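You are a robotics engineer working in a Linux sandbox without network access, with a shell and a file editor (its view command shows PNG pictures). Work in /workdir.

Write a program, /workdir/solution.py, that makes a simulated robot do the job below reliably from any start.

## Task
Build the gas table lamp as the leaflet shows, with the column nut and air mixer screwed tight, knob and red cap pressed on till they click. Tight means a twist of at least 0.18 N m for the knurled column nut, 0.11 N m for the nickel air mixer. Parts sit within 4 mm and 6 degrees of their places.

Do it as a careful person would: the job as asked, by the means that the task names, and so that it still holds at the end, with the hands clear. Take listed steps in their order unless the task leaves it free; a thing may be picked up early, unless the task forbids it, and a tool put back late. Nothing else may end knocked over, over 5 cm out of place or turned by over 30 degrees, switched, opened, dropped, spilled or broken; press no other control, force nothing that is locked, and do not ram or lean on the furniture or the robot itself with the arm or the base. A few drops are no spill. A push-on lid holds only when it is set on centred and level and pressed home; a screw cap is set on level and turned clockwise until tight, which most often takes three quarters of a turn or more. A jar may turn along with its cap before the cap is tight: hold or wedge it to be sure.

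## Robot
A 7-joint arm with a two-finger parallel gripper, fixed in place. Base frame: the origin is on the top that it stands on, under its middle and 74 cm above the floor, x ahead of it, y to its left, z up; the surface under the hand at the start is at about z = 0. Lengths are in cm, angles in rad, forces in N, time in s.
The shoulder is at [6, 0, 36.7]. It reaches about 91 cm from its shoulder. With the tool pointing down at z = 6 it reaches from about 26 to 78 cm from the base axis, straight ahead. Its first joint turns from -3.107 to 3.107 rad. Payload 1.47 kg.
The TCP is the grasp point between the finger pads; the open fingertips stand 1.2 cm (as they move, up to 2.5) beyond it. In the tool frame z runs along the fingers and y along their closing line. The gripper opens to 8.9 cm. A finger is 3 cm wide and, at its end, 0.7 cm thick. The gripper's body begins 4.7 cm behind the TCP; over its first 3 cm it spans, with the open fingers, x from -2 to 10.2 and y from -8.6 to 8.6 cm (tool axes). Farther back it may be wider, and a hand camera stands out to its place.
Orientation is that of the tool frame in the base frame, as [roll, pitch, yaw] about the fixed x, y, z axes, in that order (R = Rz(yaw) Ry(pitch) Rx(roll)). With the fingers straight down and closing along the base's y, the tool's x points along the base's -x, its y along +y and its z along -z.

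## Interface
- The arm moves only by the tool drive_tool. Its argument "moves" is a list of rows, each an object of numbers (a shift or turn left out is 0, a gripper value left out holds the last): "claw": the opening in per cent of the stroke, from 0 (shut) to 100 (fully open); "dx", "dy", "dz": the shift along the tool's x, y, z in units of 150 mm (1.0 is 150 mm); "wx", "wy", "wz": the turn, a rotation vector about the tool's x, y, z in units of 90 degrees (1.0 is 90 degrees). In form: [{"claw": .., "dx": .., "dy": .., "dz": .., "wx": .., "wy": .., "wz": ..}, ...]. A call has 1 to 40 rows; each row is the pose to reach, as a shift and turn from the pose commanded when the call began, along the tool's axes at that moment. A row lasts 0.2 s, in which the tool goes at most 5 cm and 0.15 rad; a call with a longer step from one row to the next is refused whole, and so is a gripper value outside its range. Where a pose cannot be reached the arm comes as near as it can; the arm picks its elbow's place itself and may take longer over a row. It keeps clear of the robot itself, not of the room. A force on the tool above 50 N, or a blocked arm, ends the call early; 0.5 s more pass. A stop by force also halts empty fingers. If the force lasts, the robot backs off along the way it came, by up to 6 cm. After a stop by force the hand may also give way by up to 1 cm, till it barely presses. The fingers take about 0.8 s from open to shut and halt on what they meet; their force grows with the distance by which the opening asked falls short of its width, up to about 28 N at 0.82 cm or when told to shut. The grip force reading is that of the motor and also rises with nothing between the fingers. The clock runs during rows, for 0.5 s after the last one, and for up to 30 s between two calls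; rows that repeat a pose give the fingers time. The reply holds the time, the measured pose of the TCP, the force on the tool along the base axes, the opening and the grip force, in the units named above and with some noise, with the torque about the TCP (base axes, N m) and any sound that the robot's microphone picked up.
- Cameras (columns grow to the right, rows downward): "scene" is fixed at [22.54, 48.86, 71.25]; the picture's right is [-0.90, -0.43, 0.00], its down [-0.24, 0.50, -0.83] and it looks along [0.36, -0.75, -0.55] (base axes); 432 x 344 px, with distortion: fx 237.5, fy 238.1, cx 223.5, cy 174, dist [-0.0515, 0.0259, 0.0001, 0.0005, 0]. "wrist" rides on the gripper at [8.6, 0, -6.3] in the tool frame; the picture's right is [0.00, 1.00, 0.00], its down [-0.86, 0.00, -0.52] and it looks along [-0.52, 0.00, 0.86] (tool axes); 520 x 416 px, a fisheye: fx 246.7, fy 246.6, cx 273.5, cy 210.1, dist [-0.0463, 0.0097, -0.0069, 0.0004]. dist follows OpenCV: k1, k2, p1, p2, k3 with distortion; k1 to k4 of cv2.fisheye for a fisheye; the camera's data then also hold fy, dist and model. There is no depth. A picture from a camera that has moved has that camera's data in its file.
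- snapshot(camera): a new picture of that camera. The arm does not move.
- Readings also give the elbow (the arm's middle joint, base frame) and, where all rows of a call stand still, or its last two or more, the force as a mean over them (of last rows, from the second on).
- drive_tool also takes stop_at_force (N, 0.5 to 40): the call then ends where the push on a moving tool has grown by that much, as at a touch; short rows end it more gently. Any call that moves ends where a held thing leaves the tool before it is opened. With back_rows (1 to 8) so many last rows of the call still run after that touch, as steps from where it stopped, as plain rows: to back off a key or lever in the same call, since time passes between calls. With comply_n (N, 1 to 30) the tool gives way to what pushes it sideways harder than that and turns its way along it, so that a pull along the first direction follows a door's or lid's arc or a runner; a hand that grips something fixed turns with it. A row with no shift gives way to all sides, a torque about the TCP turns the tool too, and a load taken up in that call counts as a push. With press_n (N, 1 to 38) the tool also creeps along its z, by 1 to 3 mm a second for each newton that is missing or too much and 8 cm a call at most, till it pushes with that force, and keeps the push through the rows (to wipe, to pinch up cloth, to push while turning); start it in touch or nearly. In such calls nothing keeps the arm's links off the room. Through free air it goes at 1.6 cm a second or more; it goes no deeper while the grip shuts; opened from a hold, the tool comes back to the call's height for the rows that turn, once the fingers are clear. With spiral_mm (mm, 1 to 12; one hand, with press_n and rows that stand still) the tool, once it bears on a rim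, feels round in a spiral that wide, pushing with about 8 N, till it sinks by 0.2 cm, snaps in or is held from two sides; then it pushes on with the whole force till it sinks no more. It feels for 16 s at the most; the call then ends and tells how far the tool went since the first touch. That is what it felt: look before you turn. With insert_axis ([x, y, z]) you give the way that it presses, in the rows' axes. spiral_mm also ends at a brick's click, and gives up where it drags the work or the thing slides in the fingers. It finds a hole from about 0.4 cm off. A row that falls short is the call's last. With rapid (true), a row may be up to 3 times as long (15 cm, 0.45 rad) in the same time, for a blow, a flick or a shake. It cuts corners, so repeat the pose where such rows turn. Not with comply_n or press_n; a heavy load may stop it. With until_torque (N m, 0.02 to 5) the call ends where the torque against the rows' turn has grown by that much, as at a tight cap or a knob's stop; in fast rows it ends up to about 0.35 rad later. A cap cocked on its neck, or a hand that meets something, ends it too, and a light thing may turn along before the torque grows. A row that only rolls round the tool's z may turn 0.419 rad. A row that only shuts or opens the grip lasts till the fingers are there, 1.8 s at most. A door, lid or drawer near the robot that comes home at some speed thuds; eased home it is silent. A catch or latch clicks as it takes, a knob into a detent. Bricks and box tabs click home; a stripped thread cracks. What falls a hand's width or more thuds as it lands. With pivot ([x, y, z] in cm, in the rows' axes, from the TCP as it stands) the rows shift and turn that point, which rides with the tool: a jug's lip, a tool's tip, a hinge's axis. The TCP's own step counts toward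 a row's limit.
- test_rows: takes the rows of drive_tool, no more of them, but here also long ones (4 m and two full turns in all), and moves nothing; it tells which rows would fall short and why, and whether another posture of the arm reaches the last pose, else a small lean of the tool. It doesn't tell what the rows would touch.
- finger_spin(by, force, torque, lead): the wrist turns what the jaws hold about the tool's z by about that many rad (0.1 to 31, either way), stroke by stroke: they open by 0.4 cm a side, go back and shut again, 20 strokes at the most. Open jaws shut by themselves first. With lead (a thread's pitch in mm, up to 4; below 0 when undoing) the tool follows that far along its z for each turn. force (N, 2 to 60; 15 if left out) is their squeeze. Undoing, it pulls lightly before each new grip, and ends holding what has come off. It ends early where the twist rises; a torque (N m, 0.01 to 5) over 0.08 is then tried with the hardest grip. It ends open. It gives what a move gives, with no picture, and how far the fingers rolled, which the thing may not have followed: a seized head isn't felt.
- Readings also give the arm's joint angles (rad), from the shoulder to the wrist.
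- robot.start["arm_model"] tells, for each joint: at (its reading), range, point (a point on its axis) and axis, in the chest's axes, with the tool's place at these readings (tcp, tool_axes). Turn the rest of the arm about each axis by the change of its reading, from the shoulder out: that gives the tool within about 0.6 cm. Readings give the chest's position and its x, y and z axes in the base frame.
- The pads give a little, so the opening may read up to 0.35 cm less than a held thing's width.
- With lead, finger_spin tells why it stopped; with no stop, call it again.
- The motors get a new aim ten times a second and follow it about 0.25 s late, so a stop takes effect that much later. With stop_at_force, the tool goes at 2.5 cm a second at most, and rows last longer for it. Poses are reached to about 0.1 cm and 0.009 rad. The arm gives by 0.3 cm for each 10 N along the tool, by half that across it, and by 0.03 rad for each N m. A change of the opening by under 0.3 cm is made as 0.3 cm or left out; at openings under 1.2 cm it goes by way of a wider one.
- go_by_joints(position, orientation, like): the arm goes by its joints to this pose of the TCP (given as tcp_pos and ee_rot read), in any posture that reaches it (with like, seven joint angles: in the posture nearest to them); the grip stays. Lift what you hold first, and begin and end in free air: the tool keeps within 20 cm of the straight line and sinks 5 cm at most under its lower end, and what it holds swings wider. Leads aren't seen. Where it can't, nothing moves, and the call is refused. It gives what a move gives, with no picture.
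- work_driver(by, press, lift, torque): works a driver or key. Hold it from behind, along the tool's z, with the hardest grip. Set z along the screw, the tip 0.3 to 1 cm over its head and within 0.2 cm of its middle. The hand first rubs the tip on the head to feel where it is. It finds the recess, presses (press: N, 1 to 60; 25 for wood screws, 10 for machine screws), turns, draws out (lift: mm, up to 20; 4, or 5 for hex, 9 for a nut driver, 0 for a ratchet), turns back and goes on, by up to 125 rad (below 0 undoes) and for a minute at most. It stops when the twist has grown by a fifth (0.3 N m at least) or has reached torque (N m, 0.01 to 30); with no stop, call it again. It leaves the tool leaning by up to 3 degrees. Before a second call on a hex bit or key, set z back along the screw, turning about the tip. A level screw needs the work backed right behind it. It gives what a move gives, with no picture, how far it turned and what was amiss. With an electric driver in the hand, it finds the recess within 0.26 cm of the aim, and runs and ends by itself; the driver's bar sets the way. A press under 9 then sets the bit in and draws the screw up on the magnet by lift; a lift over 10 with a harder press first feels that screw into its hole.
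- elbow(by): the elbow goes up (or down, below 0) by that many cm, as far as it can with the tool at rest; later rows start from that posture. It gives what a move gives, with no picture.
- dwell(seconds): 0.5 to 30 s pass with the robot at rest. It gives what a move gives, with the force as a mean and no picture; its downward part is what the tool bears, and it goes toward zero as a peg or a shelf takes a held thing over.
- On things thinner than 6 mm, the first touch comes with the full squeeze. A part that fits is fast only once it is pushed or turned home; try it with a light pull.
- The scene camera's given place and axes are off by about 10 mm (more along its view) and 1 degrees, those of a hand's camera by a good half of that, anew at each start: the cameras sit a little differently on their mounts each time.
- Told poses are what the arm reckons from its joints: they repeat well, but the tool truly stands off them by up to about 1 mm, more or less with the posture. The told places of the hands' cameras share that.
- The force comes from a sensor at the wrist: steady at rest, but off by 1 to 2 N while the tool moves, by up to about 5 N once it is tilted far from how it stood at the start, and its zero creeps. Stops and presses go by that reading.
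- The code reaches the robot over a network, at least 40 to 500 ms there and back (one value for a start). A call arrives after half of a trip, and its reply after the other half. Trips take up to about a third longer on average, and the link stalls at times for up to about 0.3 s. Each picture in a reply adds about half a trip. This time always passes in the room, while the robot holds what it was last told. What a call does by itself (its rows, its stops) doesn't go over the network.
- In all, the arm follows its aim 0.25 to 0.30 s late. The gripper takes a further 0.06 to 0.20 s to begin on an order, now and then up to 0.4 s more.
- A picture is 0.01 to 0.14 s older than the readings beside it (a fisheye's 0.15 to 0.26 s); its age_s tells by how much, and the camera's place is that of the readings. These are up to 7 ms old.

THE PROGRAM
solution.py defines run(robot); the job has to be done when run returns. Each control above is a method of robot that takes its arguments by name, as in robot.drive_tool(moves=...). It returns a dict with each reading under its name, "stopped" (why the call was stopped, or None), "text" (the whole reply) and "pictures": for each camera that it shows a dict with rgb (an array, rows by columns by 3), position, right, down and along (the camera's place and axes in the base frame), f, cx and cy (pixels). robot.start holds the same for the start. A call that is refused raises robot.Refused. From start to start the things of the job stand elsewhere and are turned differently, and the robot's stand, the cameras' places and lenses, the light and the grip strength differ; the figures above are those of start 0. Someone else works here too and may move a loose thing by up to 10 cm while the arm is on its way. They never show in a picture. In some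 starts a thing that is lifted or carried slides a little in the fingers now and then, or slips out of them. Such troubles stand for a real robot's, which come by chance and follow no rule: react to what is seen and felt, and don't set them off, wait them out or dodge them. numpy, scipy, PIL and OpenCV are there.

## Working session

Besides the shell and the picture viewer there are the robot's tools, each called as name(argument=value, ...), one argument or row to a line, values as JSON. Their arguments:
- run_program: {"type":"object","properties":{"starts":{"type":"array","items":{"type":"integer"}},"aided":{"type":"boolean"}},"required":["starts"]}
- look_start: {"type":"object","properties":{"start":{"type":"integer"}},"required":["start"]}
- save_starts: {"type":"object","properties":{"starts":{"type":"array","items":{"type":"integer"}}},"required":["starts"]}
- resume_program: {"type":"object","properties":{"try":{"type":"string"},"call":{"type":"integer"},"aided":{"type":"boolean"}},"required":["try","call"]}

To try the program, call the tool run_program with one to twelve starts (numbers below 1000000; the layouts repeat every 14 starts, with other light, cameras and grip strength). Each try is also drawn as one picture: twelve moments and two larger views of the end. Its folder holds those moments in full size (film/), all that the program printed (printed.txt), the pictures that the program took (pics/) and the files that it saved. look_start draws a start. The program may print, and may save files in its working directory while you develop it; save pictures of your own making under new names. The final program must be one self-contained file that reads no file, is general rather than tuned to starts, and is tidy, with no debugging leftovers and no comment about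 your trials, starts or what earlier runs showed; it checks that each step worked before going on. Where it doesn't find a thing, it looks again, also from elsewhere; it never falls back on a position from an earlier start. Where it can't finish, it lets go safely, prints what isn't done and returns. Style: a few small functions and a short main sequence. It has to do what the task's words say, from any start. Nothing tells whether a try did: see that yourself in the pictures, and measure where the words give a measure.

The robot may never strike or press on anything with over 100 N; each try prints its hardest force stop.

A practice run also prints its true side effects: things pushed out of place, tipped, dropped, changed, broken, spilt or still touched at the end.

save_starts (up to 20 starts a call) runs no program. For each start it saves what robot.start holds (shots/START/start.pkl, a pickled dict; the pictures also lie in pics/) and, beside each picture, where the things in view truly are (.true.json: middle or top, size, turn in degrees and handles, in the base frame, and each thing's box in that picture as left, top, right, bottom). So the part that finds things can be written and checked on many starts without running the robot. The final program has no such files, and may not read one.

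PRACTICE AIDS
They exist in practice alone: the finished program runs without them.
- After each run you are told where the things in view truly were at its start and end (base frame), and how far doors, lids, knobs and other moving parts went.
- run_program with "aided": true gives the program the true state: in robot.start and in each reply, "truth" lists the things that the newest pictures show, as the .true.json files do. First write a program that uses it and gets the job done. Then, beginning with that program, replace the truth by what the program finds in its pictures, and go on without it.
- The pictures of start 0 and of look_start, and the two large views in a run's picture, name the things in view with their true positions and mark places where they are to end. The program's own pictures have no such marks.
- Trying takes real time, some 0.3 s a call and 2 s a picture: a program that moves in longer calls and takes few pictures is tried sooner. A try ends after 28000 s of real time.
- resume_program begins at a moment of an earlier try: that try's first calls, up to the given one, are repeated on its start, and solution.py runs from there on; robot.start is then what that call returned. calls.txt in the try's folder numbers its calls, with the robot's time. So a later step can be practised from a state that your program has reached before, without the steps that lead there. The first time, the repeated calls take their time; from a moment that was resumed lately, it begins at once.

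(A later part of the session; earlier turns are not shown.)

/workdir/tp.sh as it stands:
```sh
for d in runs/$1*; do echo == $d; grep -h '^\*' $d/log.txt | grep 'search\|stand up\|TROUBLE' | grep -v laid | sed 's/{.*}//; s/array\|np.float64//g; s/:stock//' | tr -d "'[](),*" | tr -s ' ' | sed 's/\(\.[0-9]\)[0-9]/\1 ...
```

run_program(
  starts=[1,4,9,12],
  aided=true,
)

```text
start 1: the program ran to its end; ended at 1303 s after 320 calls; force stops 0; side effects: none; picture: runs/041_start1/film.png
truly, at the start (base frame, cm): table lamp foot middle [33.4, -39.5, 5.1], turned -97.0 degrees; brass foot cover middle [20.6, -21.7, 1.6], turned -90.0 degrees; bronze spindle middle [20.8, -54.7, 1.9], turned -89.0 degrees; blue china ball middle [35.1, -61.5, 2.4], turned -89.0 degrees; copper collar middle [21.0, -61.3, 1.4], turned -89.0 degrees; air shutter ring middle [28.0, -61.1, 1.7], turned -89.0 degrees; blued mixing tube middle [42.3, -74.0, 3.3], turned -89.0 degrees; pierced gallery middle [30.6, -21.8, 1.8], turned -90.0 degrees; bronze burner head middle [28.1, -67.7, 1.9], turned -89.0 degrees; white lamp mantle middle [35.3, -74.1, 3.4], turned -89.0 degrees; shade carrier middle [23.1, -7.4, 1.5], turned -90.0 degrees; glass chimney middle [42.7, -62.8, 5.9], turned -89.0 degrees; green glass shade middle [38.3, -7.5, 4.3], turned -90.0 degrees; nickel shade crown middle [40.6, -21.8, 1.5], turned -90.0 degrees; copper smoke cowl middle [38.3, -54.3, 2.5], turned -89.0 degrees; knurled column nut middle [21.1, -67.9, 2.2], turned -89.0 degrees
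truly, at the end (base frame, cm): table lamp foot middle [33.4, -39.5, 5.1], turned -97.0 degrees; brass foot cover middle [33.5, -38.1, 2.3], turned -87.0 degrees; bronze spindle middle [25.2, -64.8, 2.2], turned 114.0 degrees; blue china ball middle [35.1, -61.5, 2.4], turned -89.0 degrees; copper collar middle [21.0, -61.3, 1.4], turned -89.0 degrees; air shutter ring middle [28.0, -61.1, 1.7], turned -89.0 degrees; blued mixing tube middle [42.3, -74.0, 3.3], turned -89.0 degrees; pierced gallery middle [30.6, -21.8, 1.8], turned -90.0 degrees; bronze burner head middle [28.3, -67.9, 1.9], turned -88.0 degrees; white lamp mantle middle [35.3, -74.1, 3.4], turned -89.0 degrees; shade carrier middle [23.1, -7.4, 1.5], turned -90.0 degrees; glass chimney middle [42.7, -62.8, 5.9], turned -89.0 degrees; green glass shade middle [38.3, -7.5, 4.3], turned -90.0 degrees; nickel shade crown middle [40.6, -21.8, 1.5], turned -90.0 degrees; copper smoke cowl middle [38.3, -54.3, 2.5], turned -89.0 degrees; knurled column nut middle [21.1, -67.9, 2.2], turned -89.0 degrees
Stopped: the spindle could not be fitted. Not done: spindle, china ball, collar, column nut, air mixer, shutter ring, mixing tube, gallery, burner head, mantle, shade carrier, chimney, shade, shade crown, smoke cowl.

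start 4: the program ran to its end; ended at 1528 s after 371 calls; force stops 1, the hardest at 50 N; side effects: none; picture: runs/041_start4/film.png
truly, at the start (base frame, cm): table lamp foot middle [33.7, -33.4, 5.1], turned -85.0 degrees; brass foot cover middle [20.4, -18.6, 1.6], turned -90.0 degrees; bronze spindle middle [20.1, -47.9, 1.9], turned -88.0 degrees; blue china ball middle [34.4, -54.8, 2.4], turned -88.0 degrees; copper collar middle [20.3, -54.5, 1.4], turned -88.0 degrees; air shutter ring middle [27.3, -54.4, 1.7], turned -88.0 degrees; blued mixing tube middle [41.6, -67.2, 3.3], turned -88.0 degrees; pierced gallery middle [30.4, -18.5, 1.8], turned -90.0 degrees; bronze burner head middle [27.4, -60.9, 1.9], turned -88.0 degrees; white lamp mantle middle [34.6, -67.4, 3.4], turned -88.0 degrees; shade carrier middle [22.7, -4.3, 1.5], turned -90.0 degrees; glass chimney middle [42.0, -56.0, 5.9], turned -88.0 degrees; green glass shade middle [37.9, -4.2, 4.3], turned -90.0 degrees; nickel shade crown middle [40.4, -18.5, 1.5], turned -90.0 degrees; copper smoke cowl middle [37.6, -47.5, 2.5], turned -88.0 degrees; knurled column nut middle [20.4, -61.1, 2.2], turned -88.0 degrees
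truly, at the end (base frame, cm): table lamp foot middle [33.7, -33.4, 5.1], turned -85.0 degrees; brass foot cover middle [33.6, -32.1, 2.3], turned -85.0 degrees; bronze spindle middle [24.7, -48.8, 2.2], turned 125.0 degrees; blue china ball middle [34.4, -54.8, 2.4], turned -88.0 degrees; copper collar middle [20.3, -54.5, 1.4], turned -88.0 degrees; air shutter ring middle [27.3, -54.4, 1.7], turned -88.0 degrees; blued mixing tube middle [41.6, -67.2, 3.3], turned -88.0 degrees; pierced gallery middle [30.4, -18.6, 1.8], turned -90.0 degrees; bronze burner head middle [27.4, -60.9, 1.9], turned -88.0 degrees; white lamp mantle middle [34.6, -67.4, 3.4], turned -88.0 degrees; shade carrier middle [22.7, -4.3, 1.5], turned -90.0 degrees; glass chimney middle [42.0, -56.0, 5.9], turned -88.0 degrees; green glass shade middle [37.9, -4.2, 4.3], turned -90.0 degrees; nickel shade crown middle [40.4, -18.5, 1.5], turned -90.0 degrees; copper smoke cowl middle [37.6, -47.5, 2.5], turned -88.0 degrees; knurled column nut middle [20.4, -61.1, 2.2], turned -88.0 degrees
Stopped: the spindle could not be fitted. Not done: spindle, china ball, collar, column nut, air mixer, shutter ring, mixing tube, gallery, burner head, mantle, shade carrier, chimney, shade, shade crown, smoke cowl.

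start 9: the program ran to its end; ended at 2979 s after 866 calls; force stops 1, the hardest at 50 N; side effects: none; picture: runs/041_start9/film.png
truly, at the start (base frame, cm): table lamp foot middle [25.8, -40.0, 5.1], turned -93.0 degrees; brass foot cover middle [16.8, -22.8, 1.6], turned -90.0 degrees; bronze spindle middle [16.3, -54.0, 1.9], turned -90.0 degrees; blue china ball middle [30.4, -61.2, 2.4], turned -90.0 degrees; copper collar middle [16.3, -60.6, 1.4], turned -90.0 degrees; air shutter ring middle [23.3, -60.6, 1.7], turned -90.0 degrees; blued mixing tube middle [37.3, -73.8, 3.3], turned -90.0 degrees; pierced gallery middle [26.8, -22.8, 1.8], turned -90.0 degrees; bronze burner head middle [23.3, -67.2, 1.9], turned -90.0 degrees; white lamp mantle middle [30.3, -73.8, 3.4], turned -90.0 degrees; shade carrier middle [19.2, -8.5, 1.5], turned -90.0 degrees; glass chimney middle [38.0, -62.6, 5.9], turned -90.0 degrees; green glass shade middle [34.4, -8.5, 4.3], turned -90.0 degrees; nickel shade crown middle [36.8, -22.8, 1.5], turned -90.0 degrees; copper smoke cowl middle [33.8, -54.0, 2.5], turned -90.0 degrees; knurled column nut middle [16.3, -67.2, 2.2], turned -90.0 degrees
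truly, at the end (base frame, cm): table lamp foot middle [25.7, -39.9, 5.1], turned -94.0 degrees; brass foot cover middle [25.9, -38.5, 2.3], turned -88.0 degrees; blue china ball middle [25.8, -38.5, 6.5], turned 44.0 degrees; white lamp mantle middle [25.0, -38.9, 19.1], turned 86.0 degrees; shade carrier middle [25.5, -38.6, 15.7], turned -129.0 degrees; glass chimney middle [25.0, -38.9, 20.1], turned -91.0 degrees; green glass shade middle [25.0, -38.9, 18.7], turned -136.0 degrees; nickel shade crown middle [24.6, -39.1, 21.8], turned -105.0 degrees; copper smoke cowl middle [23.5, -28.4, 1.7], turned 87.0 degrees; gas table lamp leaflet middle [52.6, -40.5, 13.3], turned -89.0 degrees; lamp shade parts board middle [26.8, -14.0, 0.5], turned -90.0 degrees
Stopped: the smoke cowl could not be fitted. Not done: smoke cowl.

start 12: the program ran to its end; ended at 1422 s after 351 calls; force stops 0; side effects: none; picture: runs/041_start12/film.png
truly, at the start (base frame, cm): table lamp foot middle [32.4, -39.2, 5.1], turned -93.0 degrees; brass foot cover middle [20.7, -23.8, 1.6], turned -91.0 degrees; bronze spindle middle [21.3, -54.0, 1.9], turned -90.0 degrees; blue china ball middle [35.4, -61.2, 2.4], turned -90.0 degrees; copper collar middle [21.3, -60.6, 1.4], turned -90.0 degrees; air shutter ring middle [28.3, -60.6, 1.7], turned -90.0 degrees; blued mixing tube middle [42.3, -73.8, 3.3], turned -90.0 degrees; pierced gallery middle [30.7, -23.9, 1.8], turned -91.0 degrees; bronze burner head middle [28.3, -67.2, 1.9], turned -90.0 degrees; white lamp mantle middle [35.3, -73.8, 3.4], turned -90.0 degrees; shade carrier middle [23.3, -9.5, 1.5], turned -91.0 degrees; glass chimney middle [43.0, -62.6, 5.9], turned -90.0 degrees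; green glass shade middle [38.5, -9.7, 4.3], turned -91.0 degrees; nickel shade crown middle [40.7, -24.1, 1.5], turned -91.0 degrees; copper smoke cowl middle [38.8, -54.0, 2.5], turned -90.0 degrees; knurled column nut middle [21.3, -67.2, 2.2], turned -90.0 degrees
truly, at the end (base frame, cm): table lamp foot middle [32.4, -39.2, 5.1], turned -93.0 degrees; brass foot cover middle [32.5, -37.8, 2.3], turned -89.0 degrees; bronze spindle middle [25.0, -54.1, 2.2], turned 111.0 degrees; blue china ball middle [35.4, -61.2, 2.4], turned -90.0 degrees; copper collar middle [21.3, -60.6, 1.4], turned -90.0 degrees; air shutter ring middle [28.3, -60.6, 1.7], turned -90.0 degrees; blued mixing tube middle [42.3, -73.8, 3.3], turned -90.0 degrees; pierced gallery middle [30.7, -23.9, 1.8], turned -91.0 degrees; bronze burner head middle [28.3, -67.2, 1.9], turned -90.0 degrees; white lamp mantle middle [35.3, -73.8, 3.4], turned -90.0 degrees; shade carrier middle [23.3, -9.5, 1.5], turned -91.0 degrees; glass chimney middle [43.0, -62.6, 5.9], turned -90.0 degrees; green glass shade middle [38.5, -9.7, 4.3], turned -91.0 degrees; nickel shade crown middle [40.7, -24.1, 1.5], turned -91.0 degrees; copper smoke cowl middle [38.8, -54.0, 2.5], turned -90.0 degrees; knurled column nut middle [21.3, -67.2, 2.2], turned -90.0 degrees
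Stopped: the spindle could not be fitted. Not done: spindle, china ball, collar, column nut, air mixer, shutter ring, mixing tube, gallery, burner head, mantle, shade carrier, chimney, shade, shade crown, smoke cowl.
```

```bash
cd /workdir && bash tp.sh 041
```

```text
== runs/041_start1
 169 spindle search 
 175 spindle search 
 181 spindle search 
 187 spindle search 
 187 spindle TROUBLE it is not to be found
 201 spindle search 
 207 spindle search 
 213 spindle search 
 219 spindle search 
 219 spindle TROUBLE it is not to be found
 233 spindle search 
 239 spindle search 
 245 spindle search 
 251 spindle search 
 251 spindle TROUBLE it is not to be found
 265 spindle search 
 271 spindle search 
 277 spindle search 
 285 spindle search 
 285 spindle TROUBLE it is not to be found
 299 spindle search 
 305 spindle search 
 311 spindle search 
 317 spindle search 
 317 spindle TROUBLE it is not to be found
== runs/041_start12
 55 red cap search red cap 35.7 -70.1 0.9 0.6 0 0
 198 spindle search 
 204 spindle search 
 210 spindle search 
 216 spindle search 
 216 spindle TROUBLE it is not to be found
 230 spindle search 
 236 spindle search 
 242 spindle search 
 248 spindle search 
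 248 spindle TROUBLE it is not to be found
 262 spindle search 
 268 spindle search 
 274 spindle search 
 280 spindle search 
 280 spindle TROUBLE it is not to be found
 294 spindle search 
 300 spindle search 
 306 spindle search 
 312 spindle search 
 312 spindle TROUBLE it is not to be found
 328 spindle search 
 336 spindle search 
 342 spindle search 
 348 spindle search 
 348 spindle TROUBLE it is not to be found
== runs/041_start4
 55 red cap search red cap 34.2 -14.4 0.9 0.7 192 90
 55 red cap stand up 219.1 -24 60.0 1.2 30. -65. 0.9
 76 red cap search red cap 30.1 -65.3 0.9 0.8 0 0
 220 spindle search 
 226 spindle search 
 232 spindle search 
 238 spindle search 
 238 spindle TROUBLE it is not to be found
 252 spindle search 
 258 spindle search 
 264 spindle search 
 270 spindle search 
 270 spindle TROUBLE it is not to be found
 284 spindle search 
 292 spindle search 
 298 spindle search 
 304 spindle search 
 304 spindle TROUBLE it is not to be found
 318 spindle search 
 324 spindle search 
 330 spindle search 
 336 spindle search 
 336 spindle TROUBLE it is not to be found
 350 spindle search 
 356 spindle search 
 362 spindle search 
 368 spindle search 
 368 spindle TROUBLE it is not to be found
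== runs/041_start9
 53 red cap search red cap 20.0 -64.4 0.9 0.6 72 90
 53 red cap stand up 149.6 -20 60.0 1.3 30. -70. 0.9
 74 red cap search red cap 30.1 -70.2 0.9 0.6 0 0
 234 china ball search china ball 30.3 -67.7 0.9 0.9 0 0
 284 collar search 
 290 collar search 
 296 collar search 
 302 collar search 
 302 collar TROUBLE it is not to be found
 316 collar search 
 322 collar search 
 328 collar search collar 29.6 -60.3 0.9 0.4 72 88
 328 collar stand up 320.5 52 -28.0 1.3 20. -20. 0.9
 349 collar search collar 19.5 -19.3 0.9 0.8 0 0
 562 mantle search mantle 27.2 -64.0 0.9 1.0 156 89
 562 mantle stand up 227.6 -24 60.0 1.9 20. -60. 0.9
 579 mantle search mantle 19.9 -59.6 0.9 0.9 0 0
 632 chimney:lay TROUBLE the arm fell short stopped in row 6: the force on the tool changed by as much as was 
 641 chimney search chimney 38.0 -62.5 0.9 1.1 0 0
 722 smoke cowl:lay TROUBLE the arm fell short None
 731 smoke cowl search smoke cowl 26.8 -64.6 0.9 0.4 48 132
 731 smoke cowl stand up 120.0 -24 60.0 1.9 25. -70. 0.9
 738 smoke cowl TROUBLE the arm fell short stopped in row 6: the arm was blocked forearm on something outside;
 749 smoke cowl search 
 755 smoke cowl search 
 761 smoke cowl search 
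 767 smoke cowl search 
 767 smoke cowl TROUBLE it is not to be found
 781 smoke cowl search 
 787 smoke cowl search 
 793 smoke cowl search 
 799 smoke cowl search 
 799 smoke cowl TROUBLE it is not to be found
 813 smoke cowl search 
 819 smoke cowl search 
 825 smoke cowl search 
 831 smoke cowl search 
 831 smoke cowl TROUBLE it is not to be found
 845 smoke cowl search 
 851 smoke cowl search 
 857 smoke cowl search 
 863 smoke cowl search 
 863 smoke cowl TROUBLE it is not to be found
```

```bash
cd /workdir && ls && wc -l head.py kit.py see.py calib.py find.py arm.py plan.py job.py && cat mk.sh topple.sh tp.sh
```

```text
__pycache__
arm.py
ba.py
cal0.pkl
cal1.py
calib.py
catch.py
const0.py
dbg.py
dev.py
e1.py
e2.py
e3.py
e4.py
e5.py
ed.py
find.py
head.py
job.py
job_old.py
kit.py
kn.sh
lg.sh
lib0.py
m1.py
mk.sh
mont.py
mounts.pkl
nt.sh
old
pfit.py
pics
pl.py
plan.py
prof.py
prof2.py
q3.py
runs
see.py
sh.py
shots
sm.py
solution.py
start0
stress.sh
t1.py
t2.py
t3.py
t4.py
t5.py
t6.py
t7.py
t_87.py
t_89.py
t_89b.py
t_cal.py
t_cal2.py
t_conf.py
t_f.py
t_find.py
t_fp.py
t_gal.py
t_h.py
t_l2.py
t_ly.py
t_plan.py
t_rec.py
t_room.py
t_th.py
t_v.py
topple.sh
tp.sh
v
vis.py
x.py
   26 head.py
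   71 kit.py
  145 see.py
   63 calib.py
  107 find.py
  133 arm.py
   53 plan.py
  501 job.py
 1099 total
#!/bin/bash
# usage: mk.sh [until]   debug build;  mk.sh final   tidy build
cd /workdir
if [ "$1" = final ]; then cat head.py kit.py see.py calib.py find.py arm.py plan.py job.py | grep -v '#DEBUG' > solution.py
else ( cat head.py dbg.py; echo "UNTIL = '$1'  #DEBUG"; cat kit.py see.py calib.py find.py arm.py plan.py job.py ) > solution.py; fi
python3 -m py_compile solution.py
cd /workdir; ./mk.sh "$1" && SKIP="$2" python3 - <<'EOF'
from ed import *
import re,os
s=open('solution.py').read()
f=re.search(r'^def stand_up\(.*?(?=^\n\n)',s,re.S|re.M)[0].replace('stand_up','lay_down').replace('azimuth(spot)','(azimuth(spot)+TW)').replace('"stand up"','"lay"').replace('.min()))','.min())+RNG.uniform(0,.6))').replace('    name, obs','    TW=RNG.uniform(-90,90)\n    name, obs')
sub('solution.py','''                take_stock(arm, bench, name)
''','''                take_stock(arm, bench, name)
            elif radius(name) < 2.5 and name not in SKIP and RNG.uniform() < 0.5:
                TAG[0] = name + ":lay"
                b, l = approach(arm, bench, name)
                lay_down(arm, bench, Sighting(1, name, bench.places[name], b, 90))
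                raise Trouble("laid")
''')
open('solution.py','a').write('\n\n'+f+'\nRNG=np.random.default_rng()\nSKIP=%r\n'%os.environ['SKIP'])
sub('solution.py','''            print(f"{name}: {trouble}")''','''            pass''')
sub('solution.py','''print(f"{name}: it has fallen over")''','''pass''')
EOF
for d in runs/$1*; do echo == $d; grep -h '^\*' $d/log.txt | grep 'search\|stand up\|TROUBLE' | grep -v laid | sed 's/{.*}//; s/array\|np.float64//g; s/:stock//' | tr -d "'[](),*" | tr -s ' ' | sed 's/\(\.[0-9]\)[0-9]/\1/g' | cut -c1-110; done
```

```bash
cd /workdir && cat head.py kit.py plan.py
```

```text
"""Builds the gas table lamp from its kit, in the leaflet's order.

Every part is a solid of revolution, so it is found by laying its contour on the edges in wrist pictures. It is then
picked up, lined up over the lamp, felt down onto its seat, pressed or screwed home where it needs that, and looked at.
Lengths are in cm, forces in N, bearings and leans in degrees.
"""
import collections
import contextlib
import itertools
import re

import cv2
import numpy as np
from scipy.optimize import least_squares, milp
from scipy.spatial.transform import Rotation

UP = np.array([0.0, 0.0, 1.0])
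FLAT = np.eye(3)[:2]

# ---------------------------------------------------------------- the robot

SHOULDER = np.array([6.0, 0.0, 36.7])
PLATE = (14.0, 13.5)  # how far its base plate may reach ahead and to each side
OPEN = 8.88
GIVE = 0.03  # cm that the arm yields for each newton
MOUNT = np.r_[8.6, 0.0, -6.35, Rotation.from_euler("xyz", [-31.15, 0, 90], degrees=True).as_rotvec()]  # the hand's camera

# ---------------------------------------------------------------- the kit

# Half cross-sections as "radius,height": up the outside, over the top, down the bore.
PROFILES = {name: np.array([corner.split(",") for corner in text.split()], float) for name, text in {
    "foot": "6.58,0 6.58,.55 6,.9 5.5,1.2 3,1.5 .46,1.6 .46,10 .4,10.2 0,10.2 0,0",
    "rod": ".46,6 .46,10 .4,10.2 0,10.2 0,6",
    "valve": ".9,.8 .9,3.05 .5,3.05 .5,.8",
    "nipple": ".73,1.3 .73,2 .42,2 .42,3.2 .27,3.42 0,3.45 0,1.3",
    "knob holder": "1.15,0 1.15,1.15 .7,1.15 .7,0",
    "tube holder": "1.15,0 1.15,1.15 .7,1.15 .7,0",
    "red cap": ".85,0 .85,1.7 0,1.9 0,0",
    "knob": ".35,0 .35,1.2 .6,1.2 .6,2 1.3,2 1.3,2.9 0,3 0,0",
    "foot cover": "2.89,0 2.89,.65 1.8,1.13 .5,1.38 .5,0",
    "spindle": "1.3,0 1.3,.2 1.06,.45 1.28,1 1.08,1.6 1.22,1.8 1.22,2 .49,2 .49,0",
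    "china ball": "1.1,0 1.85,.55 2.2,1.1 2.28,1.5 2.2,1.9 1.85,2.45 1.1,3 .5,3 .5,0",
    "collar": "1.38,0 1.4,.9 1.2,1 .52,.98 .52,0",
    "column nut": "1.3,0 1.3,1.33 .4,1.6 .4,2.35 .27,2.6 0,2.6 0,0",
    "air mixer": "1.6,0 1.6,.35 1.18,.37 1.18,2.78 .78,2.78 .7,0",
    "shutter ring": "1.48,0 1.5,1.6 1.24,1.57 1.24,0",
    "mixing tube": ".7,0 .7,1 1.18,1 1.18,2.3 .7,2.35 .7,4.75 .48,4.8 .48,0",
    "gallery": "2.95,0 2.95,.33 2.55,.33 2.55,1.62 2.3,1.62 2.28,.33 .7,.33 .7,0",
    "burner head": "1.33,0 1.35,.4 .98,.4 .98,1.9 .75,2 .75,0",
    "mantle": "1.34,0 1.35,1.18 1.25,1.2 1.2,3.5 .95,4.2 .55,4.75 0,5 0,0",
    "shade carrier": "6.48,0 6.5,.8 6.32,.75 6.2,.3 5.52,.3 5.52,0 2.95,0 2.95,1.12 2.58,1.12 2.58,0",
    "chimney": "2.2,0 2.2,10 1.97,10 1.97,0",
    "shade": "6.14,0 5.95,1.4 5.45,2.65 4.75,3.7 3.8,4.55 2.6,5.15 2.57,6.75 2.3,6.8 2.3,0",
    "shade crown": "2.95,0 2.95,1 2.85,1.2 2.28,1.2 2.28,0",
    "smoke cowl": "1.9,0 1.9,.8 2.4,.8 2.4,1.08 .68,2.05 .68,2.98 0,3.2 0,0",
}.items()}

# How a thing shows: the strength of its contour, then log red/green, log green/blue and log green.
LOOKS = {
    "foot": (.65, .11, .14, 3.9), "red cap": (.66, .95, .24, 4.1), "knob": (.40, .09, .09, 3.7),
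    "foot cover": (.73, .20, .60, 4.9), "spindle": (.60, .31, .52, 4.5), "china ball": (.70, -.56, -.46, 4.0),
    "collar": (.69, .32, .21, 4.7), "column nut": (.55, .18, .49, 4.8), "air mixer": (.54, .03, .05, 4.9),
    "shutter ring": (.58, .10, .29, 4.4), "mixing tube": (.40, .05, -.01, 3.5), "gallery": (.53, .16, .50, 5.0),
    "burner head": (.55, .38, .49, 4.1), "mantle": (.50, .04, .07, 5.1), "shade carrier": (.55, .12, .36, 4.8),
    "chimney": (.35, -.05, -.04, 4.6), "shade": (.53, -.93, .58, 4.4), "shade crown": (.68, .04, .04, 4.4),
    "smoke cowl": (.59, .52, .60, 4.5),
}
DARK = ("knob", "mixing tube")  # hard to make out in the hand's shadow
HOLDERS = {"knob": "knob holder", "mixing tube": "tube holder"}  # fixed to the trays
FITTINGS = {"valve": 6.2, "nipple": -5.2}  # their places on a line through the foot's axis
FELT = 0.9  # the trays' thickness

# The leaflet's order. With its base at the height entry a part meets the piece it goes onto; below inside it has
# gone in, at rest it is let go and at seat it is home. It is gripped where it has this width, floor over its base.
Step = collections.namedtuple("Step", "onto entry inside rest seat width floor")
STEPS = {
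    "red cap": Step("nipple", 3.45, 2.8, 2.05, 1.95, 1.7, 0.4),
    "knob": Step("valve", 2.92, 2.76, 2.1, 1.6, 2.6, 1.5),
    "foot cover": Step("rod", 10.2, 9.2, 3.5, 1.6, 5.8, 0.03),
    "spindle": Step("rod", 10.2, 9.2, 3.0, 3.0, 2.5, 0.6),
    "china ball": Step("rod", 10.2, 9.2, 5.0, 5.0, 4.55, 0.5),
    "collar": Step("rod", 10.2, 9.2, 8.0, 8.0, 2.8, 0.1),
    "column nut": Step("rod", 10.2, 9.83, 9.57, 9.0, 2.6, 0.3),
    "air mixer": Step("column nut", 11.6, 11.22, 10.96, 10.6, 2.4, 0.7),
    "shutter ring": Step("air mixer", 13.4, 12.4, 11.0, 11.0, 3.0, 0.25),
    "mixing tube": Step("air mixer", 13.4, 12.95, 12.4, 12.4, 1.4, 2.6),
    "gallery": Step("mixing tube", 17.2, 16.2, 14.7, 14.7, 5.15, 0.5),
    "burner head": Step("mixing tube", 17.2, 16.75, 16.2, 16.2, 2.0, 0.7),
    "mantle": Step("burner head", 18.2, 17.5, 16.6, 16.6, 2.7, 0.2),
    "shade carrier": Step("gallery", 16.35, 15.85, 15.1, 15.1, 5.9, 0.33),
    "chimney": Step("gallery", 16.35, 15.85, 15.1, 15.1, 4.4, 7.5),
    "shade": Step("chimney", 19.9, 18.9, 15.3, 15.3, 5.35, 5.4),
    "shade crown": Step("chimney", 25.1, 24.1, 21.2, 21.2, 5.9, 0.1),
    "smoke cowl": Step("chimney", 25.1, 24.7, 24.3, 24.3, 1.4, 2.1),
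}
PRESSED = ("red cap", "knob")
TORQUES = {"column nut": 0.26, "air mixer": 0.16}


# ---------------------------------------------------------------- choosing a grip

LEANS = range(-24, 56, 4)
GRIPS = [(turn, lean) for turn in range(-150, 151, 10) for lean in LEANS if lean == 0 or abs(turn) <= 60]


def hold(name, lean):
    """Where the part's base lies in tool axes when it is gripped at this lean; a flat part goes near the pads' low corner."""
    step = STEPS[name]
    across = -np.clip(lean / (18 if height(name) - step.floor < 1.4 else 45), -0.9, 0.9)
    tips = step.floor + (1.5 - abs(across)) * np.sin(np.radians(abs(lean)))
    return np.array([across, 0, fingertip(step.width)]) - tips * hand_axes(0, lean)[2]


def clearance(points, gap):
    """The least distance of points (tool axes) from fingers, knuckles, body and camera."""
    half, tip = gap / 2, fingertip(gap)
    boxes = np.array([[(-1.5, half, tip - 2), (1.5, half + 1.0, tip)], [(-1.6, half, tip - 4), (1.6, half + 1.8, tip - 2)],
                      [(-2, half, -9), (2, half + 4.1, tip - 4.5)], [(-2, 0, -9), (3.8, 4.5, -4.7)],
                      [(-4, 0, -30), (4, 5.5, -7.7)], [(3.8, 0, -10), (10.2, 2.5, -4.7)]])
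    points = np.column_stack([points[:, 0], np.abs(points[:, 1]), points[:, 2]])[:, None]
    return np.maximum(boxes[:, 0] - points, points - boxes[:, 1]).max(2).min()


def surroundings(corners):
    """Points that the hand keeps off: the robot's plate, and a funnel round the trays for whatever stands outside."""
    spots = lattice(np.arange(-40, 90, 1.5), np.arange(-110, 110, 1.5))
    outline = cv2.convexHull(np.float32(corners))
    outside = -np.array([cv2.pointPolygonTest(outline, spot, True) for spot in spots])
    funnel = np.column_stack([spots, 1.75 * (outside - 1)])[(outside > 1) & (outside < 16)]
    return np.vstack([funnel, lattice(np.linspace(0, PLATE[0], 15), np.linspace(-PLATE[1], PLATE[1], 28), [8, 10])])


def room(name, place, bearing, lean, obstacles):
    """The room round the hand at a grip, up to 1 cm; a lack of it counts fourfold, and out of reach there is none at all."""
    axes = hand_axes(bearing, lean)
    tcp = place - axes @ hold(name, lean)
    if spare_reach(tcp, axes) < 0.3:
        return -np.inf
    near = obstacles[np.abs(obstacles - place).max(1) < 25]
    return np.interp(clearance((near - tcp) @ axes, STEPS[name].width + 1.2), [-5, 0.2, 1], [-20.6, 0.2, 1])


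def choose_grip(name, place, obstacles, choices):
    """Bearing and lean of the most upright of the (turn, lean) choices that leaves room round the hand."""
    merit, turn, lean = max((room(name, place, azimuth(place) + turn, lean, obstacles)
                             - abs(lean) / 60 - 0.4 * (lean != 0) - abs(turn) / 900, turn, lean) for turn, lean in choices)
    if merit == -np.inf:
        raise Trouble("it is out of reach")
    note("grip", float(turn), lean, "room", room(name, place, azimuth(place) + turn, lean, obstacles))  #DEBUG
    return azimuth(place) + turn, lean
```

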